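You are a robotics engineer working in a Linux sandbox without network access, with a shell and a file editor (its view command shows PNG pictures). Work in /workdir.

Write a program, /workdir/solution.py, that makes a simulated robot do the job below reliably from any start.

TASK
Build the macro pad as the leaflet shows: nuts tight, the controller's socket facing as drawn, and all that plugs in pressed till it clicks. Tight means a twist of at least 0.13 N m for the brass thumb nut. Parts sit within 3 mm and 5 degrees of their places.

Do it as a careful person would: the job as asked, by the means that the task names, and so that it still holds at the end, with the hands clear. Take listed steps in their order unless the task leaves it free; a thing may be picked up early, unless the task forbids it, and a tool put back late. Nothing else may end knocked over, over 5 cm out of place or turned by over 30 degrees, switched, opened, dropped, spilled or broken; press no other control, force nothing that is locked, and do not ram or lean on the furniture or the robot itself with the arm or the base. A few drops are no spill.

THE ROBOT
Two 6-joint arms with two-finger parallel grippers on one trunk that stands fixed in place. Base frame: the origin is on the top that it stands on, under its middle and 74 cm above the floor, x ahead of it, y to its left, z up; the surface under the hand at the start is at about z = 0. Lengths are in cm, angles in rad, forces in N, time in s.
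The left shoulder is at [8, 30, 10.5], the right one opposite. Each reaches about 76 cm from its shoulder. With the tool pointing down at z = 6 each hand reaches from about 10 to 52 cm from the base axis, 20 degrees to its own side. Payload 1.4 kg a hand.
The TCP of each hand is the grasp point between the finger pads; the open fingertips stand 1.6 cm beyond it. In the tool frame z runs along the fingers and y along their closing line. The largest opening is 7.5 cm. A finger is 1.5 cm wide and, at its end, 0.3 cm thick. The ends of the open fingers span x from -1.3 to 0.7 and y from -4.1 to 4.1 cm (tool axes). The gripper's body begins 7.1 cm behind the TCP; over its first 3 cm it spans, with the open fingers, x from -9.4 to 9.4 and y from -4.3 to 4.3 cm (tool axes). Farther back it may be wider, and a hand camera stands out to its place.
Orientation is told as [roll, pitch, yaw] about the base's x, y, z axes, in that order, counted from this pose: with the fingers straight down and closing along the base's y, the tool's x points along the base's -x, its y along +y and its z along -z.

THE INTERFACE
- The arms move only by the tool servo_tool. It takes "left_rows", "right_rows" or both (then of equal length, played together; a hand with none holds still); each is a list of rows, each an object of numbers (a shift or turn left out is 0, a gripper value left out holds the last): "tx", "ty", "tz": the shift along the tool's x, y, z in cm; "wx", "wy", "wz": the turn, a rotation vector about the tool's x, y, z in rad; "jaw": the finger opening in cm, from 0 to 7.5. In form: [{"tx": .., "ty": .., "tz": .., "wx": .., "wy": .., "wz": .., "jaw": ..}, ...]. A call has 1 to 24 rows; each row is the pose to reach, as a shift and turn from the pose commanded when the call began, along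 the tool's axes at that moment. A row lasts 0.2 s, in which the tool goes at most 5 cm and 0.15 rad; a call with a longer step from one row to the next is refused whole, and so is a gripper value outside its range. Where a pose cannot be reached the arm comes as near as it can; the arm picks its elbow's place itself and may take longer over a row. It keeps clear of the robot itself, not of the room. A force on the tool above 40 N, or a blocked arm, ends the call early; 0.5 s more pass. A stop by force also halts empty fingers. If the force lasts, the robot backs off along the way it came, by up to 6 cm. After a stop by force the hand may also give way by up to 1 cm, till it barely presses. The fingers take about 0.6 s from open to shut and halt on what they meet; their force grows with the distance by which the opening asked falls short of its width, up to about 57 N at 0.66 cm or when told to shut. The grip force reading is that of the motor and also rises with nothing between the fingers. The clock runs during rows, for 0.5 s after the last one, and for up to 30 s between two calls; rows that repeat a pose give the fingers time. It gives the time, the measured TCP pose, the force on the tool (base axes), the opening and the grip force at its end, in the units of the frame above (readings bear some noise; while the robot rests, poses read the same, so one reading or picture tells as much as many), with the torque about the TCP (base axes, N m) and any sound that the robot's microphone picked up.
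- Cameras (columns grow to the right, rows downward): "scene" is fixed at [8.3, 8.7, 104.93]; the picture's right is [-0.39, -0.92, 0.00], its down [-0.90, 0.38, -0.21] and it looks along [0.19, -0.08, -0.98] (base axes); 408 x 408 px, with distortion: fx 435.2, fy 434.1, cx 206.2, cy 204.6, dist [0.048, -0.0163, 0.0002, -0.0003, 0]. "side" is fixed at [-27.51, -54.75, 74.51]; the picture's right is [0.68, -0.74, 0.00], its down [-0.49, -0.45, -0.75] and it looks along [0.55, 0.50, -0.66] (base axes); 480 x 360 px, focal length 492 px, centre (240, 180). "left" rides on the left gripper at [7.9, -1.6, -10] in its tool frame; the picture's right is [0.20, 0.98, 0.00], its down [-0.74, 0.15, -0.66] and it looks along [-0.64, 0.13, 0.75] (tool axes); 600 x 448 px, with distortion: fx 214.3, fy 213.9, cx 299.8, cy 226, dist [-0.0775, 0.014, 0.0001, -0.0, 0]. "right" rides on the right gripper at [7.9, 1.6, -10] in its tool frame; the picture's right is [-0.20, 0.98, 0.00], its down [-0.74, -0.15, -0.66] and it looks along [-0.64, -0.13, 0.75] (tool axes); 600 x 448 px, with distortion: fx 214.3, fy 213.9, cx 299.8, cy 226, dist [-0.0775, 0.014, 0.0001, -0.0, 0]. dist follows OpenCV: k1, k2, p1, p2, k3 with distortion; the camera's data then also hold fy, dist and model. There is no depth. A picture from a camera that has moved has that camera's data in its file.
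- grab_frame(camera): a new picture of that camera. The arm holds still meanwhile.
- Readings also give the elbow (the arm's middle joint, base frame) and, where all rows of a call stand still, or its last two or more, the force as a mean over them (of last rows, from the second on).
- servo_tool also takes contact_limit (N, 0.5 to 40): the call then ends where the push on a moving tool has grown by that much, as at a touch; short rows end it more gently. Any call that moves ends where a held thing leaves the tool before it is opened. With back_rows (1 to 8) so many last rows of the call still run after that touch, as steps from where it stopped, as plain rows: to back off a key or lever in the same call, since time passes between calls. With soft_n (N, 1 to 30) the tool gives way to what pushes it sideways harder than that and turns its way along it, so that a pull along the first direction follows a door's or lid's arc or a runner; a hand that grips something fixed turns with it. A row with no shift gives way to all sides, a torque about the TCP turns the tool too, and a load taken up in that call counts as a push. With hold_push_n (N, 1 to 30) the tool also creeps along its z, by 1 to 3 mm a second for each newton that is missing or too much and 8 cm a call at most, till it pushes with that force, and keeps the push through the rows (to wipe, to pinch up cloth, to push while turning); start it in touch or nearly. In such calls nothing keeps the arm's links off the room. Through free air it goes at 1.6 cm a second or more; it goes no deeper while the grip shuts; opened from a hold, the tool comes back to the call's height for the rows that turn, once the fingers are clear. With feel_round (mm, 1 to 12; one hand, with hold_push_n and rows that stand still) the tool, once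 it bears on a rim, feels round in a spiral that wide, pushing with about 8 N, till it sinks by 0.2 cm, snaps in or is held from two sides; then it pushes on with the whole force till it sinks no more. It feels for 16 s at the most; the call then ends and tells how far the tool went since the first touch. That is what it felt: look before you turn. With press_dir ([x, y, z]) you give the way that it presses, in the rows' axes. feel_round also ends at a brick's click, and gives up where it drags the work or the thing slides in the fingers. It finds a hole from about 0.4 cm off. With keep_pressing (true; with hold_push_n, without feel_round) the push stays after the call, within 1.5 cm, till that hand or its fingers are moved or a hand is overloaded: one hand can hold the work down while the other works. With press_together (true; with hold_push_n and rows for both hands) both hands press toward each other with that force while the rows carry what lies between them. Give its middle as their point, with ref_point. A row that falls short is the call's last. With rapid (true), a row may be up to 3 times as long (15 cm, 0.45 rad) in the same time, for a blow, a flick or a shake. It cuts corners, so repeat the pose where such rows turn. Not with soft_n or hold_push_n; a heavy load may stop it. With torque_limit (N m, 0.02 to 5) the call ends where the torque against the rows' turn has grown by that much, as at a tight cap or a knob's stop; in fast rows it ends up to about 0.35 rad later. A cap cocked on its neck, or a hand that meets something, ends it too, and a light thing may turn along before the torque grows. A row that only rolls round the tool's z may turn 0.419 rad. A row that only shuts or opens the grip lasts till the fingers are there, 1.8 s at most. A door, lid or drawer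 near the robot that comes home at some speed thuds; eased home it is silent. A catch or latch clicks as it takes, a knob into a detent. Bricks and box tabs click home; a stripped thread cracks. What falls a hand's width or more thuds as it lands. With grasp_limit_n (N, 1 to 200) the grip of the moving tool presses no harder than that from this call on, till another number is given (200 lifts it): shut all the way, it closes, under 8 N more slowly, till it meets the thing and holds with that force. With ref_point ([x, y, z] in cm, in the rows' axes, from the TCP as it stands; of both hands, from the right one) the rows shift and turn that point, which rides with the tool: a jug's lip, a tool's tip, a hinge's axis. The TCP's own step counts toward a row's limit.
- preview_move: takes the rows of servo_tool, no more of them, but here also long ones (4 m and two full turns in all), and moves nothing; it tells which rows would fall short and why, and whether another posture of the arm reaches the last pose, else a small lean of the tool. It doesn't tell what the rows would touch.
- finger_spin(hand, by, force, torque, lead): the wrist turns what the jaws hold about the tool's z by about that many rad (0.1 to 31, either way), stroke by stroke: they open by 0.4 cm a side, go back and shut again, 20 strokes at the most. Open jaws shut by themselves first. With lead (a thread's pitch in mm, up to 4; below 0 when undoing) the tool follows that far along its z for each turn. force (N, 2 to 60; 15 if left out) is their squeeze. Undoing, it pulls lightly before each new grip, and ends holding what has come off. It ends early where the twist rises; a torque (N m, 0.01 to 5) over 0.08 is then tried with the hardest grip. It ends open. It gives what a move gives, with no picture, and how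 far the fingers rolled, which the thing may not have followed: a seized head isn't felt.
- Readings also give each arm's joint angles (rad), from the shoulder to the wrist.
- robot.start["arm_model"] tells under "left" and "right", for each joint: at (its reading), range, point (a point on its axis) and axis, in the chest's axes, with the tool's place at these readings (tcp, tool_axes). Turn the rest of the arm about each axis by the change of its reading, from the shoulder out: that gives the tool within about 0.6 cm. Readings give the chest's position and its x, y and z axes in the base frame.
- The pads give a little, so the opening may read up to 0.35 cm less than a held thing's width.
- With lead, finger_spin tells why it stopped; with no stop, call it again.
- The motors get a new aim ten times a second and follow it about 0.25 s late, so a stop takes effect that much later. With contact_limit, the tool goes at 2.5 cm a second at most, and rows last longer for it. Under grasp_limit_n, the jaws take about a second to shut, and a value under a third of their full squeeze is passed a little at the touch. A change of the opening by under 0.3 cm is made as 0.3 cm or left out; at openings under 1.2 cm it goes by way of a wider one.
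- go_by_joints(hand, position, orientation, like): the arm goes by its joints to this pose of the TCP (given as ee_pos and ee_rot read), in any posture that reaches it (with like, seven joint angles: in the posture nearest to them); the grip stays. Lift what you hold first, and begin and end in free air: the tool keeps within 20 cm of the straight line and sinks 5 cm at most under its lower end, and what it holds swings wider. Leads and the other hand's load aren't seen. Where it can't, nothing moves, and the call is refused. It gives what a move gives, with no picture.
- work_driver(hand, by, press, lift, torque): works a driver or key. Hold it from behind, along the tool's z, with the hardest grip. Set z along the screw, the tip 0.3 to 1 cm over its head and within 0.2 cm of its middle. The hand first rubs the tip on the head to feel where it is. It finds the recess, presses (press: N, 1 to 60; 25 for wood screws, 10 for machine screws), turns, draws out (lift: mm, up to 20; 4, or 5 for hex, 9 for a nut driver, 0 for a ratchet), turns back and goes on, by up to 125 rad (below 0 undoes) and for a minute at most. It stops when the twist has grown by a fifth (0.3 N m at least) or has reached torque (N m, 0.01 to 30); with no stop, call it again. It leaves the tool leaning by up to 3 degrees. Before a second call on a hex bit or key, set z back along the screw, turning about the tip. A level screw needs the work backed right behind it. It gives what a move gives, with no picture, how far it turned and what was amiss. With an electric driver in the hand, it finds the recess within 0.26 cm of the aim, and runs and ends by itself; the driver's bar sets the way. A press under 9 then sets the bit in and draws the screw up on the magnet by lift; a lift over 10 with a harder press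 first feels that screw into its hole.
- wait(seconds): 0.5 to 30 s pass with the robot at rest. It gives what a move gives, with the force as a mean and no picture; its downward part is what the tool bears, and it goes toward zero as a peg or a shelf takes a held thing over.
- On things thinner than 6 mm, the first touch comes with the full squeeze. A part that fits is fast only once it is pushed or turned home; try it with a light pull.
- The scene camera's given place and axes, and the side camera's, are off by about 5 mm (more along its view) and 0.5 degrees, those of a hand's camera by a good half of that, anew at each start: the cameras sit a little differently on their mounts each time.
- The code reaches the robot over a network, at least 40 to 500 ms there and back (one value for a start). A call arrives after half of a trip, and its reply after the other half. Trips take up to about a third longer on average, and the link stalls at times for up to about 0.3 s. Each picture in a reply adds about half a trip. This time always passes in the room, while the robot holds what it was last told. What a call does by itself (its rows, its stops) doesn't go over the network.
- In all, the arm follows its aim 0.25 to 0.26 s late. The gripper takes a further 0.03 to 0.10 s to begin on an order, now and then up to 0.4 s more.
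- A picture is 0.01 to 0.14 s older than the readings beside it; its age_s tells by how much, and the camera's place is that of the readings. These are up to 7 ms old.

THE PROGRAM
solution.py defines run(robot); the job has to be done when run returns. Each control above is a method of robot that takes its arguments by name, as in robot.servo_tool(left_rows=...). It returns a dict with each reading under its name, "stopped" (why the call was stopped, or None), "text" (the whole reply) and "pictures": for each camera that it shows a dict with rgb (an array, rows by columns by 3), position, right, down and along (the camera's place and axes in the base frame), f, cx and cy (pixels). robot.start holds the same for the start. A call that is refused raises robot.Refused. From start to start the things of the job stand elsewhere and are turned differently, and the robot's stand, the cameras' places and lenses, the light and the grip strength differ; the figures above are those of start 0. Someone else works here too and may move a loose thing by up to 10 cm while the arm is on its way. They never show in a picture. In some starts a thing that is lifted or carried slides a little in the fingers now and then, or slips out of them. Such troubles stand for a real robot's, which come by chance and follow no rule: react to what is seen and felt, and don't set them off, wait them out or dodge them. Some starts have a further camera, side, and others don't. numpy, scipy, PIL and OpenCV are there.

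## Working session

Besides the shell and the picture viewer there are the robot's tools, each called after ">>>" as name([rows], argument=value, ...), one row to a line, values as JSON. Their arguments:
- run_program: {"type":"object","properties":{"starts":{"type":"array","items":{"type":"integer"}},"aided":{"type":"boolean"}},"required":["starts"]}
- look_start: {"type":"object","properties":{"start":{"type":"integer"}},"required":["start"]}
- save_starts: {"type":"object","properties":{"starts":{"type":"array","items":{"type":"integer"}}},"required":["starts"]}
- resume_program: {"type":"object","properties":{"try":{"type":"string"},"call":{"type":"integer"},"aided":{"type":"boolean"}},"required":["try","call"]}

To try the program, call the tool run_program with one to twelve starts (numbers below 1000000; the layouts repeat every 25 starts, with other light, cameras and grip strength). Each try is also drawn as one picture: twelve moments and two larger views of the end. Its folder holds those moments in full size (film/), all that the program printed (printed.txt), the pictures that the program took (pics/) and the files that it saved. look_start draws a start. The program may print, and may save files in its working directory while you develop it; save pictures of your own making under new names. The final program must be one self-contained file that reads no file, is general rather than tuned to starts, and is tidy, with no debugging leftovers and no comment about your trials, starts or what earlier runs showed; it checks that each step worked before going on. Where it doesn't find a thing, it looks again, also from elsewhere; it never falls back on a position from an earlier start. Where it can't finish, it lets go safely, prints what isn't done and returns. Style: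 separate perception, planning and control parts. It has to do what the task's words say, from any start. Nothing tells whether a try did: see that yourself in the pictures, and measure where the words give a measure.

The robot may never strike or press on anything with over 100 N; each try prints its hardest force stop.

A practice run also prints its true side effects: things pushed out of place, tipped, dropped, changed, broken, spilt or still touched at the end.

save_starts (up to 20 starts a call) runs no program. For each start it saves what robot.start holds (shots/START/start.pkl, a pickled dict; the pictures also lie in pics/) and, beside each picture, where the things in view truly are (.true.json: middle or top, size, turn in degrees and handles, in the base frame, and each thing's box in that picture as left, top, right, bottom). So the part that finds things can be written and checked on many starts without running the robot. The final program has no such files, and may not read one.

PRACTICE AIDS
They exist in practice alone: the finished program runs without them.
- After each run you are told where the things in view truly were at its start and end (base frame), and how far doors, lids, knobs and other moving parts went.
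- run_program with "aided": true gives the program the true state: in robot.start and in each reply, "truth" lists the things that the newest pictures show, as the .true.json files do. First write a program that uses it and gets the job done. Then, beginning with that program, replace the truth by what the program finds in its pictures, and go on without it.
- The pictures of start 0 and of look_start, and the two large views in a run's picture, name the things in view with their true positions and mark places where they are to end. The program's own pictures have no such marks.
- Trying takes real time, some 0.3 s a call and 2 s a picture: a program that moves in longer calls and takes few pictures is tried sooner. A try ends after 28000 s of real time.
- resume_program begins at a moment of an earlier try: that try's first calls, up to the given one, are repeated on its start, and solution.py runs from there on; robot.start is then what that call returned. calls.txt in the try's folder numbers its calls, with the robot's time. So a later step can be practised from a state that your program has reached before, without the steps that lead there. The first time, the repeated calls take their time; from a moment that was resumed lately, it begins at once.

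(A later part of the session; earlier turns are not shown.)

>>> run_program(starts=[107,111,81,85,94,99,108,100,77,78,80,97], aided=true)

```text
start 107: the program ran to its end; ended at 1598 s after 951 calls; force stops 0; side effects: none; picture: runs/066_start107/film.png
truly, at the start (base frame, cm): macro pad base middle [28.7, -27.2, 1.6], turned -83.0 degrees; cork sheet middle [38.0, -27.3, 1.3], turned -93.0 degrees; green circuit board middle [37.6, -33.5, 2.5], turned -91.0 degrees; white spacer middle [37.0, -50.9, 0.8], turned -91.0 degrees; macro pad switch plate middle [24.2, -4.5, 1.4], turned -90.0 degrees; orange top frame middle [38.1, -4.9, 1.4], turned -96.0 degrees; brass thumb nut middle [43.7, -54.4, 0.7], turned -132.0 degrees; brass thumb nut middle [31.4, -9.6, 0.7], turned -31.0 degrees; blue controller board middle [2.8, -12.7, 0.6], turned 81.0 degrees; small display middle [45.2, -61.0, 0.5], turned 131.0 degrees; red key switch middle [20.2, -51.2, 0.8], turned 171.0 degrees; yellow key switch middle [14.6, -36.5, 0.8], turned 48.0 degrees; green key switch middle [44.5, -43.0, 0.8], turned -89.0 degrees; blue key switch middle [29.3, -57.5, 0.8], turned -174.0 degrees; red keycap middle [19.4, -37.2, 0.6], turned 79.0 degrees; yellow keycap middle [44.2, -21.1, 0.6], turned -15.0 degrees
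truly, at the end (base frame, cm): macro pad base middle [28.6, -27.3, 1.6], turned -84.0 degrees; cork sheet middle [28.6, -27.3, 1.0], turned -84.0 degrees; green circuit board middle [28.6, -27.3, 2.1], turned 96.0 degrees; white spacer middle [28.6, -27.2, 1.4], turned -85.0 degrees; macro pad switch plate middle [28.6, -27.2, 1.6], turned 95.0 degrees; orange top frame middle [28.6, -27.3, 1.9], turned -84.0 degrees; brass thumb nut middle [29.4, -36.0, 2.7], turned 51.0 degrees; brass thumb nut middle [27.7, -18.5, 2.7], turned 118.0 degrees; blue controller board middle [29.1, -33.1, 1.8], turned 95.0 degrees; small display middle [29.2, -33.1, 2.6], turned -85.0 degrees; red key switch middle [28.9, -30.5, 2.0], turned 5.0 degrees; yellow key switch middle [28.7, -28.6, 2.0], turned 96.0 degrees; green key switch middle [28.6, -26.7, 2.0], turned -84.0 degrees; blue key switch middle [28.4, -24.8, 2.0], turned -85.0 degrees; red keycap middle [28.9, -30.5, 3.0], turned 95.0 degrees; yellow keycap middle [28.7, -28.6, 3.0], turned -175.0 degrees
done

start 111: the program ran to its end; ended at 1973 s after 1112 calls; force stops 0; side effects: pad nut1 is still touched; picture: runs/066_start111/film.png
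truly, at the start (base frame, cm): macro pad base middle [15.4, -62.0, 1.6], turned -69.0 degrees; cork sheet middle [41.0, -37.0, 1.3], turned -90.0 degrees; green circuit board middle [39.6, -58.9, 2.5], turned 86.0 degrees; white spacer middle [39.6, -61.5, 1.3], turned -90.0 degrees; macro pad switch plate middle [24.0, -14.8, 1.4], turned -90.0 degrees; orange top frame middle [40.8, -15.5, 1.4], turned -90.0 degrees; brass thumb nut middle [13.8, -39.5, 0.7], turned 137.0 degrees; brass thumb nut middle [48.6, -10.8, 0.7], turned -38.0 degrees; blue controller board middle [35.1, -18.4, 0.6], turned 167.0 degrees; small display middle [25.0, -42.9, 0.5], turned 53.0 degrees; red key switch middle [21.5, -38.7, 0.8], turned -129.0 degrees; yellow key switch middle [32.4, -58.5, 0.8], turned -52.0 degrees; green key switch middle [18.7, -42.9, 0.8], turned 140.0 degrees; blue key switch middle [25.3, -37.0, 0.8], turned -120.0 degrees; red keycap middle [33.0, -19.3, 0.6], turned 2.0 degrees; yellow keycap middle [35.1, -34.2, 0.6], turned -86.0 degrees
truly, at the end (base frame, cm): macro pad base middle [12.2, -58.0, 1.6], turned -53.0 degrees; cork sheet middle [12.2, -58.0, 1.0], turned 127.0 degrees; green circuit board middle [12.3, -58.0, 2.1], turned 127.0 degrees; white spacer middle [12.3, -58.0, 1.4], turned -53.0 degrees; macro pad switch plate middle [12.3, -58.0, 1.6], turned 127.0 degrees; orange top frame middle [12.3, -58.0, 1.9], turned 127.0 degrees; brass thumb nut middle [17.5, -65.0, 2.7], turned -127.0 degrees; brass thumb nut middle [7.0, -51.0, 2.7], turned 157.0 degrees; blue controller board middle [35.1, -18.4, 0.6], turned 167.0 degrees; small display middle [25.0, -42.9, 0.5], turned 53.0 degrees; red key switch middle [21.5, -38.7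, 0.8], turned -129.0 degrees; yellow key switch middle [32.4, -58.5, 0.8], turned -52.0 degrees; green key switch middle [18.7, -42.9, 0.8], turned 140.0 degrees; blue key switch middle [25.3, -37.0, 0.8], turned -120.0 degrees; red keycap middle [33.0, -19.3, 0.6], turned 2.0 degrees; yellow keycap middle [35.1, -34.2, 0.6], turned -86.0 degrees

start 81: the program ran to its end; ended at 1454 s after 870 calls; force stops 0; side effects: none; picture: runs/066_start81/film.png
truly, at the start (base frame, cm): macro pad base middle [24.7, -17.6, 1.6], turned -93.0 degrees; cork sheet middle [39.6, -18.0, 1.3], turned -90.0 degrees; green circuit board middle [37.1, -34.0, 2.5], turned 61.0 degrees; white spacer middle [39.6, -41.5, 1.3], turned -90.0 degrees; macro pad switch plate middle [24.2, 5.5, 1.4], turned -90.0 degrees; orange top frame middle [39.6, 5.5, 1.4], turned -90.0 degrees; brass thumb nut middle [45.9, -50.6, 0.7], turned -139.0 degrees; brass thumb nut middle [33.4, -12.2, 0.7], turned -180.0 degrees; blue controller board middle [5.6, 13.1, 0.6], turned -7.0 degrees; small display middle [16.8, -43.3, 0.5], turned 117.0 degrees; red key switch middle [13.9, -14.3, 0.8], turned -61.0 degrees; yellow key switch middle [50.1, -45.9, 0.8], turned 56.0 degrees; green key switch middle [44.8, -30.8, 0.8], turned -23.0 degrees; blue key switch middle [28.6, -47.7, 0.8], turned -36.0 degrees; red keycap middle [8.7, -3.4, 0.6], turned 95.0 degrees; yellow keycap middle [16.0, -10.6, 0.6], turned 178.0 degrees
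truly, at the end (base frame, cm): macro pad base middle [24.6, -17.6, 1.6], turned -93.0 degrees; cork sheet middle [24.6, -17.6, 1.0], turned -93.0 degrees; green circuit board middle [24.6, -17.6, 2.1], turned -93.0 degrees; white spacer middle [24.7, -17.6, 1.4], turned -93.0 degrees; macro pad switch plate middle [24.6, -17.6, 1.6], turned -93.0 degrees; orange top frame middle [24.6, -17.6, 1.9], turned -93.0 degrees; brass thumb nut middle [24.2, -26.4, 2.7], turned 31.0 degrees; brass thumb nut middle [25.1, -8.8, 2.7], turned -8.0 degrees; blue controller board middle [25.0, -11.8, 1.8], turned -94.0 degrees; small display middle [24.9, -11.8, 2.6], turned -93.0 degrees; red key switch middle [24.8, -14.3, 2.0], turned -2.0 degrees; yellow key switch middle [24.7, -16.2, 2.0], turned 177.0 degrees; green key switch middle [24.6, -18.1, 2.0], turned 178.0 degrees; blue key switch middle [24.5, -20.1, 2.0], turned 87.0 degrees; red keycap middle [24.8, -14.3, 3.0], turned 177.0 degrees; yellow keycap middle [24.7, -16.2, 3.0], turned -94.0 degrees
done

start 85: the program ran to its end; ended at 1263 s after 801 calls; force stops 0; side effects: none; picture: runs/066_start85/film.png
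truly, at the start (base frame, cm): macro pad base middle [24.6, -29.7, 1.6], turned -88.0 degrees; cork sheet middle [39.6, -28.0, 1.3], turned -90.0 degrees; green circuit board middle [15.7, -50.1, 2.0], turned 38.0 degrees; white spacer middle [39.6, -51.5, 1.3], turned -90.0 degrees; macro pad switch plate middle [22.6, -7.4, 1.4], turned -90.0 degrees; orange top frame middle [41.7, -4.9, 1.4], turned -106.0 degrees; brass thumb nut middle [47.2, -50.2, 0.7], turned 61.0 degrees; brass thumb nut middle [3.6, -9.4, 0.7], turned -62.0 degrees; small display middle [32.3, -54.8, 0.5], turned 84.0 degrees; red key switch middle [18.2, -22.0, 0.8], turned -158.0 degrees; yellow key switch middle [32.5, -32.1, 0.8], turned 124.0 degrees; green key switch middle [30.2, -41.1, 0.8], turned 73.0 degrees; blue key switch middle [14.7, -29.3, 0.8], turned -179.0 degrees; red keycap middle [33.9, -36.7, 0.6], turned -78.0 degrees; yellow keycap middle [30.9, -27.5, 0.6], turned -95.0 degrees; green keycap middle [28.8, -16.6, 0.6], turned 100.0 degrees
truly, at the end (base frame, cm): macro pad base middle [24.5, -29.8, 1.6], turned -90.0 degrees; cork sheet middle [24.6, -29.8, 1.0], turned -90.0 degrees; green circuit board middle [24.5, -29.7, 2.1], turned 90.0 degrees; white spacer middle [24.5, -29.8, 1.4], turned -90.0 degrees; macro pad switch plate middle [24.5, -29.7, 1.6], turned 90.0 degrees; orange top frame middle [24.5, -29.7, 1.9], turned -90.0 degrees; brass thumb nut middle [24.5, -38.6, 2.7], turned -139.0 degrees; brass thumb nut middle [24.6, -21.0, 2.7], turned 10.0 degrees; blue controller board middle [24.4, -35.5, 1.8], turned 90.0 degrees; small display middle [24.5, -35.5, 2.6], turned -91.0 degrees; red key switch middle [24.5, -33.0, 2.0], turned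 180.0 degrees; yellow key switch middle [24.5, -31.1, 2.0], turned 180.0 degrees; green key switch middle [24.5, -29.2, 2.0], turned 178.0 degrees; blue key switch middle [24.5, -27.3, 2.0], turned 180.0 degrees; red keycap middle [24.5, -33.0, 3.0], turned 0.0 degrees; yellow keycap middle [24.5, -31.1, 3.0], turned -91.0 degrees
done

start 94: the program ran to its end; ended at 2137 s after 1154 calls; force stops 0; side effects: none; picture: runs/066_start94/film.png
truly, at the start (base frame, cm): macro pad base middle [24.2, -18.0, 1.6], turned -90.0 degrees; cork sheet middle [39.6, -18.0, 1.3], turned -90.0 degrees; green circuit board middle [19.5, -41.9, 1.9], turned 61.0 degrees; white spacer middle [42.2, -41.1, 0.8], turned -91.0 degrees; macro pad switch plate middle [25.3, 5.1, 1.4], turned -86.0 degrees; orange top frame middle [39.6, 5.5, 1.4], turned -90.0 degrees; brass thumb nut middle [31.3, -38.7, 0.7], turned 38.0 degrees; brass thumb nut middle [34.1, -15.5, 0.7], turned 23.0 degrees; blue controller board middle [12.8, -18.2, 0.6], turned 4.0 degrees; small display middle [32.4, -20.3, 0.5], turned 2.0 degrees; red key switch middle [18.7, -14.8, 0.8], turned -71.0 degrees; yellow key switch middle [30.9, -25.2, 0.8], turned 94.0 degrees; green key switch middle [12.5, -7.7, 0.8], turned -149.0 degrees; blue key switch middle [36.0, -30.7, 0.8], turned -146.0 degrees; red keycap middle [33.9, -6.9, 0.6], turned -62.0 degrees; yellow keycap middle [44.7, 11.5, 0.6], turned 159.0 degrees
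truly, at the end (base frame, cm): macro pad base middle [24.2, -18.0, 1.6], turned -90.0 degrees; cork sheet middle [24.2, -18.0, 1.0], turned -90.0 degrees; green circuit board middle [24.1, -17.9, 2.1], turned -90.0 degrees; white spacer middle [24.1, -18.0, 1.3], turned -90.0 degrees; macro pad switch plate middle [24.1, -18.0, 1.6], turned -90.0 degrees; orange top frame middle [24.1, -18.0, 1.9], turned -90.0 degrees; brass thumb nut middle [24.2, -9.2, 2.7], turned -147.0 degrees; brass thumb nut middle [24.1, -26.8, 2.7], turned 158.0 degrees; blue controller board middle [24.2, -12.2, 1.8], turned -90.0 degrees; small display middle [24.1, -12.1, 2.6], turned 90.0 degrees; red key switch middle [24.1, -14.7, 2.0], turned 0.0 degrees; yellow key switch middle [24.1, -16.6, 2.0], turned 90.0 degrees; green key switch middle [24.1, -18.5, 2.0], turned -90.0 degrees; blue key switch middle [24.1, -20.4, 2.0], turned 90.0 degrees; red keycap middle [24.1, -14.7, 3.0], turned 0.0 degrees; yellow keycap middle [24.1, -16.6, 3.0], turned 89.0 degrees
gave up plug in the knob

start 99: the program ran to its end; ended at 1442 s after 965 calls; force stops 0; side effects: none; picture: runs/066_start99/film.png
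truly, at the start (base frame, cm): macro pad base middle [15.8, -15.2, 1.6], turned -10.0 degrees; cork sheet middle [39.6, -8.0, 1.3], turned -90.0 degrees; green circuit board middle [35.8, -36.1, 2.4], turned 173.0 degrees; white spacer middle [39.8, -31.3, 1.3], turned -91.0 degrees; macro pad switch plate middle [27.1, 11.3, 1.4], turned -90.0 degrees; orange top frame middle [37.8, 15.3, 0.8], turned -90.0 degrees; brass thumb nut middle [34.0, -39.5, 0.7], turned 174.0 degrees; brass thumb nut middle [24.4, -5.7, 0.7], turned 151.0 degrees; blue controller board middle [31.0, -11.6, 0.6], turned 22.0 degrees; small display middle [45.7, -0.5, 0.5], turned -176.0 degrees; red key switch middle [32.6, -44.4, 0.8], turned -102.0 degrees; yellow key switch middle [27.6, -29.1, 0.8], turned 98.0 degrees; green key switch middle [18.8, -7.7, 0.8], turned 70.0 degrees; blue key switch middle [30.6, -32.5, 0.8], turned 172.0 degrees; red keycap middle [9.0, 13.8, 0.6], turned 148.0 degrees; yellow keycap middle [16.6, 0.1, 0.6], turned -50.0 degrees
truly, at the end (base frame, cm): macro pad base middle [18.9, -14.2, 1.6], turned -26.0 degrees; cork sheet middle [18.9, -14.2, 1.0], turned -26.0 degrees; green circuit board middle [18.9, -14.2, 2.1], turned 154.0 degrees; white spacer middle [18.9, -14.2, 1.4], turned -26.0 degrees; macro pad switch plate middle [18.9, -14.1, 1.6], turned 154.0 degrees; orange top frame middle [18.9, -14.1, 1.9], turned -26.0 degrees; brass thumb nut middle [11.0, -10.3, 2.7], turned -77.0 degrees; brass thumb nut middle [26.8, -18.1, 2.7], turned 156.0 degrees; blue controller board middle [24.1, -16.8, 1.8], turned 154.0 degrees; small display middle [24.1, -16.7, 2.6], turned -26.0 degrees; red key switch middle [21.8, -15.6, 2.0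], turned 64.0 degrees; yellow key switch middle [20.1, -14.7, 2.0], turned 154.0 degrees; green key switch middle [18.4, -13.9, 2.0], turned 154.0 degrees; blue key switch middle [16.7, -13.0, 2.0], turned -117.0 degrees; red keycap middle [21.8, -15.6, 3.0], turned -26.0 degrees; yellow keycap middle [20.1, -14.7, 3.0], turned 64.0 degrees
done

start 108: the program ran to its end; ended at 1837 s after 1126 calls; force stops 0; side effects: pad switch yellow is still touched; picture: runs/066_start108/film.png
truly, at the start (base frame, cm): macro pad base middle [24.2, -9.4, 1.6], turned -99.0 degrees; cork sheet middle [41.1, -7.2, 1.3], turned -84.0 degrees; green circuit board middle [20.2, -32.2, 2.2], turned -78.0 degrees; white spacer middle [39.6, -31.5, 1.3], turned -90.0 degrees; macro pad switch plate middle [24.2, 15.5, 1.4], turned -90.0 degrees; orange top frame middle [38.3, 16.2, 1.4], turned -91.0 degrees; brass thumb nut middle [33.7, -41.5, 0.7], turned 163.0 degrees; brass thumb nut middle [30.8, 19.5, 0.7], turned -93.0 degrees; blue controller board middle [10.5, -8.2, 0.6], turned 92.0 degrees; small display middle [11.0, -0.6, 0.5], turned -5.0 degrees; red key switch middle [16.6, -1.2, 0.8], turned 126.0 degrees; yellow key switch middle [45.1, -39.8, 0.8], turned -51.0 degrees; green key switch middle [29.6, 13.3, 0.8], turned -110.0 degrees; blue key switch middle [50.4, -28.4, 0.8], turned -100.0 degrees; red keycap middle [15.5, 12.2, 0.6], turned 24.0 degrees; yellow keycap middle [46.1, 16.1, 0.6], turned -94.0 degrees
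truly, at the end (base frame, cm): macro pad base middle [23.9, -9.4, 1.6], turned -98.0 degrees; cork sheet middle [23.9, -9.4, 1.0], turned -97.0 degrees; green circuit board middle [23.9, -9.4, 2.1], turned -97.0 degrees; white spacer middle [23.9, -9.4, 1.3], turned -97.0 degrees; macro pad switch plate middle [23.9, -9.4, 1.6], turned -98.0 degrees; orange top frame middle [23.9, -9.4, 1.9], turned 83.0 degrees; brass thumb nut middle [25.1, -0.7, 2.7], turned -89.0 degrees; brass thumb nut middle [22.8, -18.1, 2.7], turned 29.0 degrees; blue controller board middle [24.7, -3.6, 1.8], turned -97.0 degrees; small display middle [24.7, -3.6, 2.6], turned -97.0 degrees; red key switch middle [24.3, -6.2, 2.0], turned -7.0 degrees; yellow key switch middle [24.0, -8.5, 2.5], turned -9.0 degrees; green key switch middle [29.6, 13.3, 0.8], turned -110.0 degrees; blue key switch middle [50.4, -28.4, 0.8], turned -100.0 degrees; red keycap middle [15.5, 12.2, 0.6], turned 24.0 degrees; yellow keycap middle [46.1, 16.1, 0.6], turned -94.0 degrees

start 100: the program ran to its end; ended at 1562 s after 936 calls; force stops 0; side effects: none; picture: runs/066_start100/film.png
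truly, at the start (base frame, cm): macro pad base middle [16.6, -5.4, 1.6], turned 5.0 degrees; cork sheet middle [39.6, -8.0, 1.3], turned -90.0 degrees; green circuit board middle [28.8, -26.6, 2.4], turned -23.0 degrees; white spacer middle [39.1, -31.6, 1.3], turned -87.0 degrees; macro pad switch plate middle [24.5, 13.0, 1.4], turned -87.0 degrees; orange top frame middle [39.6, 15.5, 1.4], turned -90.0 degrees; brass thumb nut middle [46.7, -38.0, 0.7], turned -114.0 degrees; brass thumb nut middle [30.6, 11.4, 0.7], turned 44.0 degrees; blue controller board middle [28.1, -15.5, 0.6], turned -151.0 degrees; small display middle [7.1, 9.0, 0.5], turned 38.0 degrees; red key switch middle [46.5, -28.1, 0.8], turned 164.0 degrees; yellow key switch middle [21.0, -17.4, 0.8], turned 162.0 degrees; green key switch middle [31.6, 3.0, 0.8], turned -57.0 degrees; blue key switch middle [33.3, -10.3, 0.8], turned -74.0 degrees; red keycap middle [17.5, 5.0, 0.6], turned 142.0 degrees; yellow keycap middle [33.3, -2.3, 0.6], turned 136.0 degrees
truly, at the end (base frame, cm): macro pad base middle [22.0, -4.2, 1.6], turned -27.0 degrees; cork sheet middle [22.0, -4.2, 1.0], turned 153.0 degrees; green circuit board middle [22.0, -4.2, 2.1], turned -27.0 degrees; white spacer middle [22.0, -4.2, 1.4], turned 152.0 degrees; macro pad switch plate middle [22.0, -4.2, 1.6], turned -27.0 degrees; orange top frame middle [22.0, -4.2, 1.9], turned -27.0 degrees; brass thumb nut middle [29.8, -8.2, 2.7], turned 16.0 degrees; brass thumb nut middle [14.2, -0.1, 2.7], turned 168.0 degrees; blue controller board middle [16.9, -1.5, 1.8], turned -28.0 degrees; small display middle [16.9, -1.5, 2.6], turned -28.0 degrees; red key switch middle [19.1, -2.7, 2.0], turned 63.0 degrees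; yellow key switch middle [20.8, -3.6, 2.0], turned 153.0 degrees; green key switch middle [22.5, -4.5, 2.0], turned -118.0 degrees; blue key switch middle [24.2, -5.4, 2.0], turned -117.0 degrees; red keycap middle [19.1, -2.7, 3.0], turned 152.0 degrees; yellow keycap middle [20.8, -3.6, 3.0], turned -27.0 degrees
done

start 77: the program ran to its end; ended at 1361 s after 924 calls; force stops 0; side effects: none; picture: runs/066_start77/film.png
truly, at the start (base frame, cm): macro pad base middle [17.9, -14.3, 1.6], turned 34.0 degrees; cork sheet middle [39.6, -18.0, 1.3], turned -90.0 degrees; green circuit board middle [28.2, -40.3, 2.2], turned 83.0 degrees; white spacer middle [39.6, -41.5, 1.3], turned -90.0 degrees; macro pad switch plate middle [24.4, 5.4, 1.4], turned -96.0 degrees; orange top frame middle [39.6, 5.5, 1.4], turned -90.0 degrees; brass thumb nut middle [33.0, -18.9, 0.7], turned 175.0 degrees; brass thumb nut middle [31.6, -1.3, 0.7], turned 152.0 degrees; blue controller board middle [47.4, -27.4, 0.6], turned 164.0 degrees; small display middle [47.4, -17.1, 0.5], turned -174.0 degrees; red key switch middle [47.2, -39.0, 0.8], turned 153.0 degrees; yellow key switch middle [34.4, -39.8, 0.8], turned -174.0 degrees; green key switch middle [2.7, -10.1, 0.8], turned -123.0 degrees; blue key switch middle [18.0, -48.1, 0.8], turned 85.0 degrees; red keycap middle [31.0, 8.0, 0.6], turned 57.0 degrees; yellow keycap middle [32.6, -10.2, 0.6], turned 76.0 degrees
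truly, at the end (base frame, cm): macro pad base middle [18.9, -11.2, 1.6], turned 3.0 degrees; cork sheet middle [18.9, -11.2, 1.0], turned -176.0 degrees; green circuit board middle [18.9, -11.1, 2.1], turned -177.0 degrees; white spacer middle [18.9, -11.2, 1.4], turned -177.0 degrees; macro pad switch plate middle [18.8, -11.1, 1.6], turned -177.0 degrees; orange top frame middle [18.8, -11.2, 1.9], turned -177.0 degrees; brass thumb nut middle [10.1, -11.7, 2.7], turned 31.0 degrees; brass thumb nut middle [27.7, -10.7, 2.7], turned -78.0 degrees; blue controller board middle [24.7, -10.8, 1.8], turned -177.0 degrees; small display middle [24.7, -10.8, 2.6], turned -177.0 degrees; red key switch middle [22.1, -11.0, 2.0], turned 93.0 degrees; yellow key switch middle [20.2, -11.1, 2.0], turned -86.0 degrees; green key switch middle [18.3, -11.2, 2.0], turned 93.0 degrees; blue key switch middle [16.4, -11.3, 2.0], turned 93.0 degrees; red keycap middle [22.1, -11.0, 3.0], turned -178.0 degrees; yellow keycap middle [20.2, -11.1, 3.0], turned 3.0 degrees
done

start 78: the program ran to its end; ended at 1273 s after 894 calls; force stops 0; side effects: none; picture: runs/066_start78/film.png
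truly, at the start (base frame, cm): macro pad base middle [12.3, -12.4, 1.6], turned -19.0 degrees; cork sheet middle [39.6, -18.0, 1.3], turned -90.0 degrees; green circuit board middle [16.6, -30.1, 1.1], turned 96.0 degrees; white spacer middle [42.1, -41.5, 0.8], turned -86.0 degrees; macro pad switch plate middle [24.1, 5.2, 1.4], turned -88.0 degrees; orange top frame middle [39.6, 5.5, 1.4], turned -90.0 degrees; brass thumb nut middle [16.8, -49.7, 0.7], turned 168.0 degrees; brass thumb nut middle [9.7, -0.9, 0.7], turned 87.0 degrees; blue controller board middle [15.4, 11.7, 0.6], turned 152.0 degrees; small display middle [22.2, -28.2, 0.5], turned -180.0 degrees; red key switch middle [32.8, -25.6, 0.8], turned 64.0 degrees; yellow key switch middle [32.9, -44.8, 0.8], turned -109.0 degrees; green key switch middle [27.8, -38.4, 0.8], turned -87.0 degrees; blue key switch middle [35.0, -30.8, 0.8], turned 156.0 degrees; red keycap middle [31.9, 12.7, 0.6], turned -19.0 degrees; yellow keycap middle [30.0, -16.5, 0.6], turned 2.0 degrees
truly, at the end (base frame, cm): macro pad base middle [18.3, -12.9, 1.6], turned -49.0 degrees; cork sheet middle [18.3, -12.9, 1.0], turned 131.0 degrees; green circuit board middle [18.3, -12.8, 2.1], turned -49.0 degrees; white spacer middle [18.3, -12.9, 1.4], turned 131.0 degrees; macro pad switch plate middle [18.3, -12.9, 1.6], turned -49.0 degrees; orange top frame middle [18.4, -12.9, 1.9], turned -49.0 degrees; brass thumb nut middle [12.5, -6.3, 2.7], turned -143.0 degrees; brass thumb nut middle [24.1, -19.5, 2.7], turned 109.0 degrees; blue controller board middle [14.5, -8.4, 1.8], turned -49.0 degrees; small display middle [14.5, -8.5, 2.6], turned 131.0 degrees; red key switch middle [16.2, -10.4, 2.0],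 turned -48.0 degrees; blue key switch middle [19.9, -14.7, 2.0], turned 131.0 degrees; red keycap middle [16.2, -10.4, 3.0], turned -49.0 degrees; yellow keycap middle [17.5, -11.9, 3.0], turned -48.0 degrees; green keycap middle [18.7, -13.3, 3.0], turned 41.0 degrees; blue keycap middle [19.9, -14.7, 3.0], turned -49.0 degrees
done

start 80: the program ran to its end; ended at 1253 s after 851 calls; force stops 0; side effects: none; picture: runs/066_start80/film.png
truly, at the start (base frame, cm): macro pad base middle [14.3, -1.0, 1.6], turned 78.0 degrees; cork sheet middle [39.7, -8.3, 1.3], turned -96.0 degrees; green circuit board middle [29.5, -26.9, 2.4], turned 0.0 degrees; white spacer middle [39.6, -31.5, 1.3], turned -90.0 degrees; macro pad switch plate middle [24.2, 15.5, 1.4], turned -90.0 degrees; orange top frame middle [39.1, 15.2, 1.4], turned -92.0 degrees; brass thumb nut middle [32.2, -17.1, 0.7], turned 9.0 degrees; brass thumb nut middle [32.2, 1.5, 0.7], turned -26.0 degrees; blue controller board middle [27.6, -10.8, 0.6], turned -148.0 degrees; small display middle [44.3, -34.7, 0.5], turned -118.0 degrees; red key switch middle [18.5, -28.8, 0.8], turned -87.0 degrees; yellow key switch middle [33.7, -34.6, 0.8], turned -26.0 degrees; green key switch middle [23.5, -40.7, 0.8], turned 173.0 degrees; blue key switch middle [16.6, -19.0, 0.8], turned -131.0 degrees; red keycap middle [26.6, -1.6, 0.6], turned 136.0 degrees; yellow keycap middle [27.8, -5.6, 0.6], turned 79.0 degrees
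truly, at the end (base frame, cm): macro pad base middle [14.3, -1.2, 1.6], turned 76.0 degrees; cork sheet middle [14.2, -1.2, 1.0], turned -104.0 degrees; green circuit board middle [14.2, -1.2, 2.1], turned -104.0 degrees; white spacer middle [14.3, -1.2, 1.3], turned -104.0 degrees; macro pad switch plate middle [14.3, -1.2, 1.6], turned -104.0 degrees; orange top frame middle [14.2, -1.3, 1.9], turned 76.0 degrees; brass thumb nut middle [12.1, -9.8, 2.7], turned -158.0 degrees; brass thumb nut middle [16.4, 7.3, 2.7], turned 94.0 degrees; blue controller board middle [15.7, 4.5, 1.8], turned -104.0 degrees; small display middle [15.6, 4.5, 2.6], turned 76.0 degrees; red key switch middle [15.1, 2.0, 2.0], turned -104.0 degrees; yellow key switch middle [14.6, 0.1, 2.0], turned 76.0 degrees; green key switch middle [14.2, -1.7, 2.0], turned -103.0 degrees; red keycap middle [15.1, 2.0, 3.0], turned 75.0 degrees; yellow keycap middle [14.6, 0.1, 3.0], turned 75.0 degrees; green keycap middle [14.2, -1.7, 3.0], turned 165.0 degrees
done

start 97: the program ran to its end; ended at 1484 s after 806 calls; force stops 0; side effects: none; picture: runs/066_start97/film.png
truly, at the start (base frame, cm): macro pad base middle [18.8, -14.0, 1.6], turned -174.0 degrees; cork sheet middle [39.6, -8.0, 1.3], turned -90.0 degrees; green circuit board middle [21.9, -30.8, 2.3], turned 106.0 degrees; white spacer middle [40.1, -30.8, 1.3], turned -87.0 degrees; macro pad switch plate middle [27.3, 15.2, 1.4], turned -88.0 degrees; orange top frame middle [36.4, 15.6, 0.8], turned -87.0 degrees; brass thumb nut middle [32.7, -9.8, 0.7], turned 1.0 degrees; brass thumb nut middle [32.6, -0.1, 0.7], turned -76.0 degrees; blue controller board middle [8.4, 6.4, 0.6], turned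 -125.0 degrees; small display middle [32.7, -25.3, 0.5], turned -34.0 degrees; red key switch middle [32.7, -14.8, 0.8], turned -130.0 degrees; yellow key switch middle [28.7, -35.3, 0.8], turned -122.0 degrees; green key switch middle [24.5, -2.0, 0.8], turned 2.0 degrees; blue key switch middle [21.3, -0.4, 0.8], turned -99.0 degrees; red keycap middle [14.2, 6.8, 0.6], turned 11.0 degrees; yellow keycap middle [27.1, -5.8, 0.6], turned -112.0 degrees
truly, at the end (base frame, cm): macro pad base middle [19.0, -12.3, 1.6], turned 171.0 degrees; cork sheet middle [19.0, -12.2, 1.0], turned -9.0 degrees; green circuit board middle [19.0, -12.3, 2.1], turned 171.0 degrees; white spacer middle [19.0, -12.2, 1.4], turned -9.0 degrees; macro pad switch plate middle [19.0, -12.2, 1.6], turned 171.0 degrees; orange top frame middle [19.0, -12.3, 1.9], turned -9.0 degrees; brass thumb nut middle [10.3, -10.9, 2.7], turned -156.0 degrees; brass thumb nut middle [27.7, -13.7, 2.7], turned 50.0 degrees; blue controller board middle [24.8, -13.2, 1.8], turned 171.0 degrees; small display middle [24.8, -13.2, 2.6], turned -8.0 degrees; red key switch middle [22.2, -12.8, 2.0], turned 171.0 degrees; yellow key switch middle [20.3, -12.4, 2.0], turned 171.0 degrees; green key switch middle [18.5, -12.1, 2.0], turned 171.0 degrees; blue key switch middle [16.6, -11.8, 2.0], turned -9.0 degrees; red keycap middle [22.2, -12.8, 3.0], turned -9.0 degrees; yellow keycap middle [20.3, -12.4, 3.0], turned 81.0 degrees
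done
```

```bash
cd /workdir && for d in runs/066*; do echo "## $d"; grep -E "TROUBLE|EXCEPTION|GAVE|DONE|ENOUGH|end real|leant|RETRIEVE" $d/log.txt | cut -c1-130 | head -12; done
```

```text
## runs/066_start100
 198.2 c101 TROUBLE the circuit board has slipped ['thread', 'look_past', 'travel', 'follow', 'play']
 664.0 c366 TROUBLE something beside the nut is in the fingers' way ['attempt', 'insert', 'fetch', 'take', 'close_on']
1558.9 c935 DONE
1562.2 c936 end real 2703 s
## runs/066_start107
 256.1 c151 TROUBLE the spacer has slipped ['lower', 'fetch', 'take', 'follow', 'play']
 277.0 c167 TROUBLE the spacer has slipped ['lower', 'fetch', 'take', 'follow', 'play']
1089.0 c600 TROUBLE something beside the display is in the fingers' way ['insert', 'fetch', 'put_aside', 'take', 'close_on']
1592.7 c950 DONE
1597.8 c951 end real 2735 s
## runs/066_start108
1181.0 c725 TROUBLE the yellow switch does not go into its seat ['_run_module_as_main', '_run_code', '<module>', 'attempt', 'inser
1354.7 c829 TROUBLE the yellow switch does not go into its seat ['_run_module_as_main', '_run_code', '<module>', 'attempt', 'inser
1522.0 c930 TROUBLE the yellow switch does not go into its seat ['_run_module_as_main', '_run_code', '<module>', 'attempt', 'inser
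1527.6 c933 TROUBLE the yellow switch has slipped ['attempt', 'recover', 'put_down', 'follow', 'play']
1700.1 c1038 TROUBLE the yellow switch does not go into its seat ['_run_module_as_main', '_run_code', '<module>', 'attempt', 'inse
1836.8 c1126 ENOUGH
1836.8 c1126 end real 3703 s
## runs/066_start111
 760.5 c467 TROUBLE the nut has slipped ['insert', 'touch_rim', 'travel', 'follow', 'play']
 760.5 c467   RETRIEVE [ -1.32 -35.02   5.07]
1107.3 c658 TROUBLE the nut does not get tight ['_run_module_as_main', '_run_code', '<module>', 'attempt', 'tighten']
1343.4 c785 TROUBLE the nut does not get tight ['_run_module_as_main', '_run_code', '<module>', 'attempt', 'tighten']
1577.8 c906 TROUBLE the nut does not get tight ['_run_module_as_main', '_run_code', '<module>', 'attempt', 'tighten']
1817.2 c1034 TROUBLE the nut does not get tight ['_run_module_as_main', '_run_code', '<module>', 'attempt', 'tighten']
1972.8 c1112 ENOUGH
1972.8 c1112 end real 3707 s
## runs/066_start77
 813.9 c513 TROUBLE something beside the display is in the fingers' way ['attempt', 'insert', 'fetch', 'take', 'close_on']
1353.0 c922 DONE
1360.8 c924 end real 2362 s
## runs/066_start78
1201.9 c832 TROUBLE the fingers have missed the blue keycap ['attempt', 'insert', 'fetch', 'take', 'close_on']
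1270.1 c893 DONE
1273.0 c894 end real 2441 s
## runs/066_start80
 262.9 c153 TROUBLE the spacer does not go over the posts ['_run_code', '<module>', 'attempt', 'lay', 'lower']
 852.7 c532 TROUBLE something beside the display is in the fingers' way ['attempt', 'insert', 'fetch', 'take', 'close_on']
1248.0 c850 DONE
1253.2 c851 end real 2522 s
## runs/066_start81
1450.4 c869 DONE
1453.7 c870 end real 2595 s
## runs/066_start85
 812.3 c464 TROUBLE the fingers have missed the controller ['attempt', 'insert', 'fetch', 'take', 'close_on']
1258.2 c800 DONE
1263.0 c801 end real 2405 s
## runs/066_start94
1151.8 c674 TROUBLE something beside the yellow keycap is in the fingers' way ['attempt', 'insert', 'fetch', 'take', 'close_on']
1169.2 c689 TROUBLE the fingers have missed the yellow keycap ['attempt', 'insert', 'fetch', 'take', 'close_on']
1237.2 c734 TROUBLE something beside the yellow keycap is in the fingers' way ['fetch', 'uncover', 'put_aside', 'take', 'close_on'
1560.4 c915 TROUBLE the knob is not to be seen ['attempt', 'insert', 'fetch', 'uncover', 'locate']
1655.8 c955 TROUBLE the knob is not to be seen ['attempt', 'insert', 'fetch', 'uncover', 'locate']
1754.8 c995 TROUBLE the knob is not to be seen ['attempt', 'insert', 'fetch', 'uncover', 'locate']
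1841.0 c1033 TROUBLE the knob is not to be seen ['attempt', 'insert', 'fetch', 'uncover', 'locate']
1934.0 c1073 TROUBLE the knob is not to be seen ['attempt', 'insert', 'fetch', 'uncover', 'locate']
2034.4 c1114 TROUBLE the knob is not to be seen ['attempt', 'insert', 'fetch', 'uncover', 'locate']
2130.5 c1153 TROUBLE the knob is not to be seen ['attempt', 'insert', 'fetch', 'uncover', 'locate']
2130.5 c1153 GAVE UP
2137.1 c1154 end real 3322 s
## runs/066_start97
1476.1 c804 DONE
1483.5 c806 end real 2668 s
## runs/066_start99
 246.9 c163 TROUBLE the top frame has slipped ['lay', 'lower', 'thread', 'follow', 'play']
 327.3 c201 TROUBLE something beside the top frame is in the fingers' way ['lower', 'fetch', 'put_aside', 'take', 'close_on']
 915.0 c563 TROUBLE something beside the display is in the fingers' way ['attempt', 'insert', 'fetch', 'take', 'close_on']
1436.7 c964 DONE
1442.2 c965 end real 2811 s
```

```bash
cd /workdir && cp -r src src_old10 && cat src/70_job.py
```

```text
# ================================================================ control: the job

TOUCH, FIRM = 4.0, 9.0               # N with which a part is set on its seat, and worked into its mouth
SINK = 0.5                           # how far below a seat's rim the hand aims, to rest on it as lightly
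PLUG_FORCES = (14.0, 22.0, 30.0)
SPIN_JAW, NUT_TIPS = 1.4, 2.6        # the fingers' opening for running a nut down, and their ends' height meanwhile
WINDOW_JAW = 3.4                     # the widest that the fingers open within the top frame's window
SNUG, TIGHT = 0.08, 0.21             # N m
ATTEMPTS = 7


class Fitter:
    """Feels a small part that an arm holds into its seat."""

    def __init__(self, handler, arm, seat, target, usual):
        self.handler, self.arm, self.seat, self.target = handler, arm, seat, target
        self.pad, self.clicks = handler.scene.pad, arm.clicks
        self.errors = [usual]     # how much lower in the hand parts usually are than they look, and this one at each touch
        self.lowered = 0.0        # how much of that has been allowed for
        self.heights = []         # at which the part has come to rest on the rim
        self.dips = []            # places at which it has stood lower
        self.screwed = False

    def offset(self):
        """Where the part is from its seat, in the pad's axes."""
        return carry(inverse(self.pad), (self.arm.hand @ self.arm.held)[:3, 3]) - self.seat.place

    def hand_at(self, across, height, yaw):
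        return self.pad @ shifted(*across, height) @ self.target @ flat_pose(yaw=yaw) @ inverse(self.arm.held)

    def in_mouth(self, frame):
        """The pose of a part that stands loose in its seat, under or over this one."""
        return levelled(frame, self.pad[2, 3] + self.seat.place[2] + self.seat.rim - self.seat.drop)

    def clicked(self):
        return self.arm.clicks > self.clicks

    def depth(self):
        """How far the part is below the rim."""
        return max(self.seat.rim, np.median(self.heights)) - self.offset()[2]

    def sunk(self):
        return self.clicked() or self.depth() > min(0.6 * self.seat.drop, 0.28)

    def touch_rim(self, across, yaw):
        """Sets the part down a little beside its seat, where its height is known, and so finds how it lies in the hand.

        False if the height leaves it in doubt what the part stands on.
        """
        arm, seat = self.arm, self.seat
        clear = PAD_TOP + 0.7 - seat.place[2]
        self.handler.travel(arm, self.hand_at(across, clear, yaw))
        self.pad = see_pad(self.handler.scene, self.handler.look(arm))
        arm.settle(self.hand_at(across, clear - 0.5, yaw), 0.12, 7.0)
        arm.follow([self.hand_at(across, seat.rim + 0.3, yaw)], stride=0.7)
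        arm.press(TOUCH)
        self.pad = see_pad(self.handler.scene, self.handler.look(arm))
        error = self.offset()[2] - seat.rim + self.lowered
        expected = min(self.errors, key=lambda earlier: abs(earlier - error))
        dipped, astray = -0.42 < error - expected < -0.17, not -max(0.42, seat.drop + 0.2) < error - expected < 0.35
        self.dips += [self.offset()[:2]] * int(dipped)
        self.errors += [error] * int(not astray)
        lower = (error if -0.17 <= error - expected < 0.19 else expected) - self.lowered
        ray = arm.held[:3, 3] - arm.body.camera_in_hand()[:3, 3]
        arm.held = shifted(*ray * lower / ray[2]) @ arm.held
        self.heights, self.lowered = [seat.rim], self.lowered + lower
        return self.clicked() or not (dipped or astray)

    def work_in(self):
        """Coaxes a part that has caught in its seat's mouth to sink."""
        if self.seat.part is KNOB:
            self.arm.nudge(list(disc(0.45, 0)[::3]) + [(0, 0, 0)])
        elif self.depth() > 0.07:
            self.arm.press(FIRM, twist=0.07)
            if not self.sunk():
                self.arm.press(TOUCH)

    def seek(self, search, hops):
        """Hops about the seat till the part sinks into it; False if it does not."""
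        arm, lift = self.arm, 0.4 + min(self.seat.drop, 0.6)
        aim, lags = np.zeros(2), []      # how far the hand's aim has been shifted, and how the part stood from that
        for _ in range(hops):
            if self.sunk():
                break
            search.missed(self.offset()[:2])
            lags.append(self.offset()[:2] - aim)
            shift = search.best() - np.mean(lags[1:][-3:] or lags, 0) - aim
            aim, across, before = aim + shift, self.pad[:2, :2] @ shift, self.offset()[2]
            arm.nudge([(0, 0, SINK + lift)] + [(*across, z) for z in (SINK + lift, SINK + lift - 0.1, SINK, SINK / 2, 0, 0)])
            if before - self.offset()[2] > 0.7 * self.seat.drop:
                self.dips.append(self.offset()[:2])
            if -0.42 < self.depth() < 0.07:
                self.heights.append(self.offset()[2])
            if not self.sunk():
                self.work_in()
        return self.sunk()

    def press(self):
        """Presses ever harder till there is a click, and eases off."""
        for force in PLUG_FORCES:
            if not self.clicked():
                self.arm.press(force)
        self.arm.press(2)
        self.arm.nudge([(0, 0, SINK)])

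    def press_home(self):
        """Presses the part till it clicks, and lets it go; False, with the part in the hand, if it does not click.

        A part that is askew in the fingers jams or pops out again, so one that has dipped here before is pressed on its top.
        """
        arm, part, grasp, frame = self.arm, self.seat.part, self.arm.grasp, self.in_mouth(self.arm.hand @ self.arm.held)
        self.dips.append(self.offset()[:2])
        self.press()
        if not self.clicked() and all(norm(dip - self.dips[-1]) > 0.25 for dip in self.dips[:-1]):
            return False
        self.handler.let_go(arm, WINDOW_JAW)
        if not self.clicked():
            above = tool_pose(carry(frame, [0, 0, part.top + FINGERTIP + 0.4]), yaw_of(frame) + grasp.yaw)
            arm.settle(shifted(z=1.2) @ above, 0.3)
            arm.set_jaw(0.6)
            arm.settle(above, 0.08, tries=4)
            self.press()
            arm.follow([shifted(z=0.6) @ above])
        if not self.clicked():
            self.grip_anew(frame, grasp)
        return self.clicked()

    def grip_anew(self, frame, grasp):
        """Takes the part where it stands loose in its seat's mouth."""
        part = self.seat.part
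        self.handler.scene.last_seen[part] = frame
        self.arm.held = self.handler.close_on(self.arm, part, frame, grasp, part.top + 0.3)
        self.arm.thing, self.lowered = part, 0.0

    def retrieve(self, across):
        """Takes up a part that has slipped from the fingers at its seat; False if it slipped elsewhere."""
        grasp, offset = self.arm.grasp, self.offset()
        if self.clicked() or norm(offset[:2]) > 0.8 or offset[2] > self.seat.rim + 1.5:
            return False
        self.handler.let_go(self.arm, WINDOW_JAW)
        self.handler.look(self.arm)
        self.grip_anew(self.in_mouth(self.pad @ shifted(*across) @ self.target), grasp)
        return True

    def screw_on(self):
        """Gives a nut its first turn, and lets it go."""
        low, _ = self.handler.planner.stroke(self.arm.body, self.seat, self.pad)
        self.arm.press(TOUCH)
        self.arm.twirl(self.arm.hand[:3, 3], low, None, 0.14, hold_push_n=TOUCH)
        self.screwed = True
        self.handler.let_go(self.arm)
        return True


def see_pad(scene, view, strictly=False):
    """The pad's frame as a view shows it; strictly, None unless the view shows it well."""
    pad, good = scene.pad_in(view)
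    if pad is None:
        raise Trouble("the pad is not where it was")
    return pad if good or not strictly else None


class Builder:
    """The leaflet's steps."""

    def __init__(self, robot):
        self.handler = Handler(robot)
        self.scene, self.planner = self.handler.scene, self.handler.planner
        self.finds = collections.defaultdict(list)      # layer: how far from their places its seats were found
        self.errors = {arm: [0.08, 0.08] for arm in self.handler.arms}      # how far off the heights of the parts in its hand were
        self.filled = set()                             # seats

    def steps(self):
        steps = [("look round", self.handler.survey, ()), ("set up the base", self.set_up_base, ())]
        steps += [(f"lay the {plate.name}", self.lay, (plate,)) for plate in LAYERS[1:]]
        steps.append(("look for the small parts", self.take_stock, ()))
        for which, seat in zip(("first", "second"), NUT_SEATS):
            steps += [(f"start the {which} nut", self.insert, (seat,)), (f"tighten the {which} nut", self.tighten, (seat,))]
        return steps + [(f"plug in the {seat.part.name}", self.insert, (seat,)) for seat in PLUG_SEATS]

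    def pad(self):
        self.handler.locate(self.scene.top)
        return self.scene.pad

    def set_up_base(self):
        """Leaves the base where it stands if the hands can work there, and moves it if not.

        Before that, with no pad in a leaning hand's way yet, the small parts are brought out of cramped places.
        """
        for part in PARTS:
            self.attempt(self.handler.bring_out, (part,))
        self.handler.recover()
        for _ in range(8):
            base = self.handler.uncover(BASE)
            move = self.planner.resiting(base)
            if move is None:
                return self.scene.note_top(BASE, base, self.planner.pad_on(base))
            self.handler.put_aside(BASE, move)
        raise Trouble("there is no place for the base")

    def take_stock(self):
        self.scene.take_stock(self.handler.tour(self.handler.look))

    def look_past(self, arm, target):
        """The pad's frame, seen from beside it, since the plate in the hand would hide it."""
        hand = self.scene.pad @ target @ inverse(arm.held)
        for spot in self.planner.viewpoints(arm.body, self.handler.lens, arm.opening, arm.thing, arm.held, hand)[:3]:
            self.handler.travel(arm, spot)
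            pad = see_pad(self.scene, self.handler.look(arm), strictly=True)
            if pad is not None:
                return pad
        self.scene.lose(self.scene.top, self.scene.marks[self.scene.top].frame)
        raise Trouble("the pad is not to be seen past the plate")

    def is_threaded(self, arm):
        """Whether a view shows both holes of the plate in the hand below the posts' tops."""
        view = self.handler.look(arm)
        holes = carry(view.hand @ arm.held, [(u, 0, -arm.thing.thickness) for u in (-POST_U, POST_U)])
        return view.shows_load and holes[:, 2].max() < POST_TOP - 0.35

    def thread(self, arm, target, across):
        """Lowers the plate in the hand over the posts; gives the pad's frame, or None if the plate stays on top of them."""
        plate, pad = arm.thing, self.look_past(arm, target)
        hand = pad @ shifted(*across, POST_TOP - LAYER_TOP[plate] + plate.thickness) @ target @ inverse(arm.held)
        arm.follow([raised(arm.body, hand, 7.5), shifted(z=1.0) @ hand], stride=2.0)
        arm.settle(shifted(z=0.6) @ hand, 0.12, 9.0)
        arm.follow([shifted(z=-SINK) @ hand], stride=0.4)
        for turn in (1, -1):
            if arm.hand[2, 3] > hand[2, 3] - 0.25:
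                arm.nudge(spiral(0.18, 0.45, 3 * turn) + np.clip(hand - arm.hand, -0.3, 0.3)[:3, 3] * [0.7, 0.7, 0])
        if arm.hand[2, 3] < hand[2, 3] - 0.15:
            arm.nudge([(0, 0, -0.2), (0, 0, -0.4)])
            for _ in range(2):
                if self.is_threaded(arm):
                    return pad
                arm.nudge(spiral(0.2, 0.5, 3) + np.clip(hand - arm.hand, -0.3, 0.3)[:3, 3] * [0.7, 0.7, 0])
        lowest = carry(arm.hand @ arm.held, plate.corners)[:, 2].min()
        arm.follow([shifted(z=PAD_TOP + 1.0 - lowest) @ arm.hand], stride=1.0)
        return None

    def lower(self, plate):
        """Fetches a plate and lets it down over the posts; False if it is not seen to lie flat there."""
        arm, target = self.handler.fetch(plate, self.planner.stack_landings(plate, self.pad()))
        for across in ((0, 0), (0, 0), (0.2, 0), (-0.2, 0), (0, 0.2), (0, -0.2)):
            pad = self.thread(arm, target, across)
            if pad is not None or norm(turn_vector(arm.grasp.hand @ arm.held)) > 0.2:
                break
        if pad is None:
            raise Trouble(f"the {plate.name} does not go over the posts")
        tips = carry(arm.hand, fingertips(arm.opening))[:, 2].min()
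        room = min(tips - LAYER_TOP[self.scene.top], (arm.hand @ arm.held)[2, 3] - LAYER_TOP[plate]) - 0.1
        if room > 0.15:
            arm.follow([shifted(z=-room) @ arm.hand], stride=0.5)
        self.scene.last_seen[plate] = pad @ target
        self.handler.let_go(arm)
        return self.scene.note_laid(plate, pad @ target, pad, self.handler.look(arm))

    def lay(self, plate):
        pad, frame = self.pad(), self.handler.locate(plate)
        home = turned_like(plate, pad @ shifted(z=LAYER_TOP[plate]), frame)
        if lies_at(frame, home):
            self.scene.note_top(plate, frame, pad)
        elif not self.lower(plate):
            raise Trouble(f"the {plate.name} does not lie flat on the stack")

    def insert(self, seat):
        """Brings a part into the mouth of its seat, and presses it home or starts it on its thread."""
        if seat in self.filled:
            return
        arm, target = self.handler.fetch(seat.part, self.planner.seat_landings(seat, self.pad()))
        fitter, finds = Fitter(self.handler, arm, seat, target, np.median(self.errors[arm][-7:])), self.finds[seat.layer]
        middle, aside = np.sum(finds + [(0, 0)], 0) / (len(finds) + 1), 0.22 if seat.part is CONTROLLER else 0.35
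        yaws = [0.0, 0.035, -0.035, 0.0]
        try:
            for side in (1, -1) * 4:
                try:
                    if yaws and fitter.touch_rim(middle + [0, aside * side], yaws[0]):
                        sunk, found = fitter.seek(SeatSearch(middle, fitter.dips), 14), fitter.offset()[:2]
                        if not sunk:
                            del yaws[0]
                        elif fitter.screw_on() if seat.part is NUT else fitter.press_home():
                            return finds.append(found)
                except Slip:
                    if not fitter.retrieve(middle):
                        raise
            raise Trouble(f"the {seat.part.name} does not go into its seat")
        finally:
            self.errors[arm] += fitter.errors[1:2]
            if fitter.clicked() or fitter.screwed:
                self.filled.add(seat)
                arm.thing = None

    def reach_nut(self, arm, seat, yaw):
        """Sets the open fingers round a nut on its post; gives the grasp point's place."""
        tips = [seat.place[0], 0, NUT_TIPS + FINGERTIP]
        self.handler.travel(arm, tool_pose(carry(self.scene.pad, tips) + 2.2 * UP, yaw), NUT_OPENING)
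        place = carry(see_pad(self.scene, self.handler.look(arm)), tips)
        arm.settle(tool_pose(place + 1.7 * UP, yaw), 0.15)
        arm.follow([tool_pose(place, yaw)], stride=0.7)
        return place

    def tighten(self, seat):
        """Runs a nut down in quick strokes, then pulls it tight in slow ones with the hardest grip."""
        pad = self.pad()
        arm = min(self.handler.arms, key=lambda arm: min(self.planner.approaches(arm.body, seat, pad), default=(math.inf,))[0]
                  + 0.02 * distance(arm.hand, pad))
        low, high = self.planner.stroke(arm.body, seat, pad)
        self.handler.park(arm.other)
        snug, pulls = False, 0
        for stroke in range(int(75 / (high - low))):
            if stroke % 6 == 0:
                place = self.reach_nut(arm, seat, high)
            arm.settle(tool_pose(place, high), tries=2)
            if snug:
                arm.set_jaw(0)
                snug = arm.twirl(arm.hand[:3, 3], high - 1.1, None, 0.05, torque_limit=TIGHT)
                pulls = pulls + 1 if snug else 0
            else:
                snug = arm.twirl(place, low, SPIN_JAW, 0.36, rapid=True, torque_limit=SNUG)
            arm.set_jaw(NUT_OPENING)
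            if pulls == 2:
                return arm.follow([shifted(z=2.5) @ arm.hand])
            arm.twirl(place, high, None, 0.36, rapid=True)
        raise Trouble("the nut does not get tight")

    def attempt(self, step, arguments):
        """Does a step, clearing up and trying again after a trouble; gives the last trouble if it never works."""
        trouble = None
        for _ in range(ATTEMPTS):
            try:
                self.handler.recover()
                step(*arguments)
                return None
            except Trouble as latest:
                trouble = latest
        return trouble

    def withdraw(self):
        for arm in self.handler.arms:
            self.handler.park(arm)


def run(robot):
    builder = Builder(robot)
    steps = builder.steps()
    for index, (name, step, arguments) in enumerate(steps):
        trouble = builder.attempt(step, arguments)
        if trouble:
            print(f"Could not {name}: {trouble}.")
            print("Not done:", "; ".join(name for name, _, _ in steps[index:]))
            break
    else:
        print("The macro pad is built.")
    trouble = builder.attempt(builder.withdraw, ())
    if trouble:
        print(f"Could not withdraw the hands: {trouble}.")
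```

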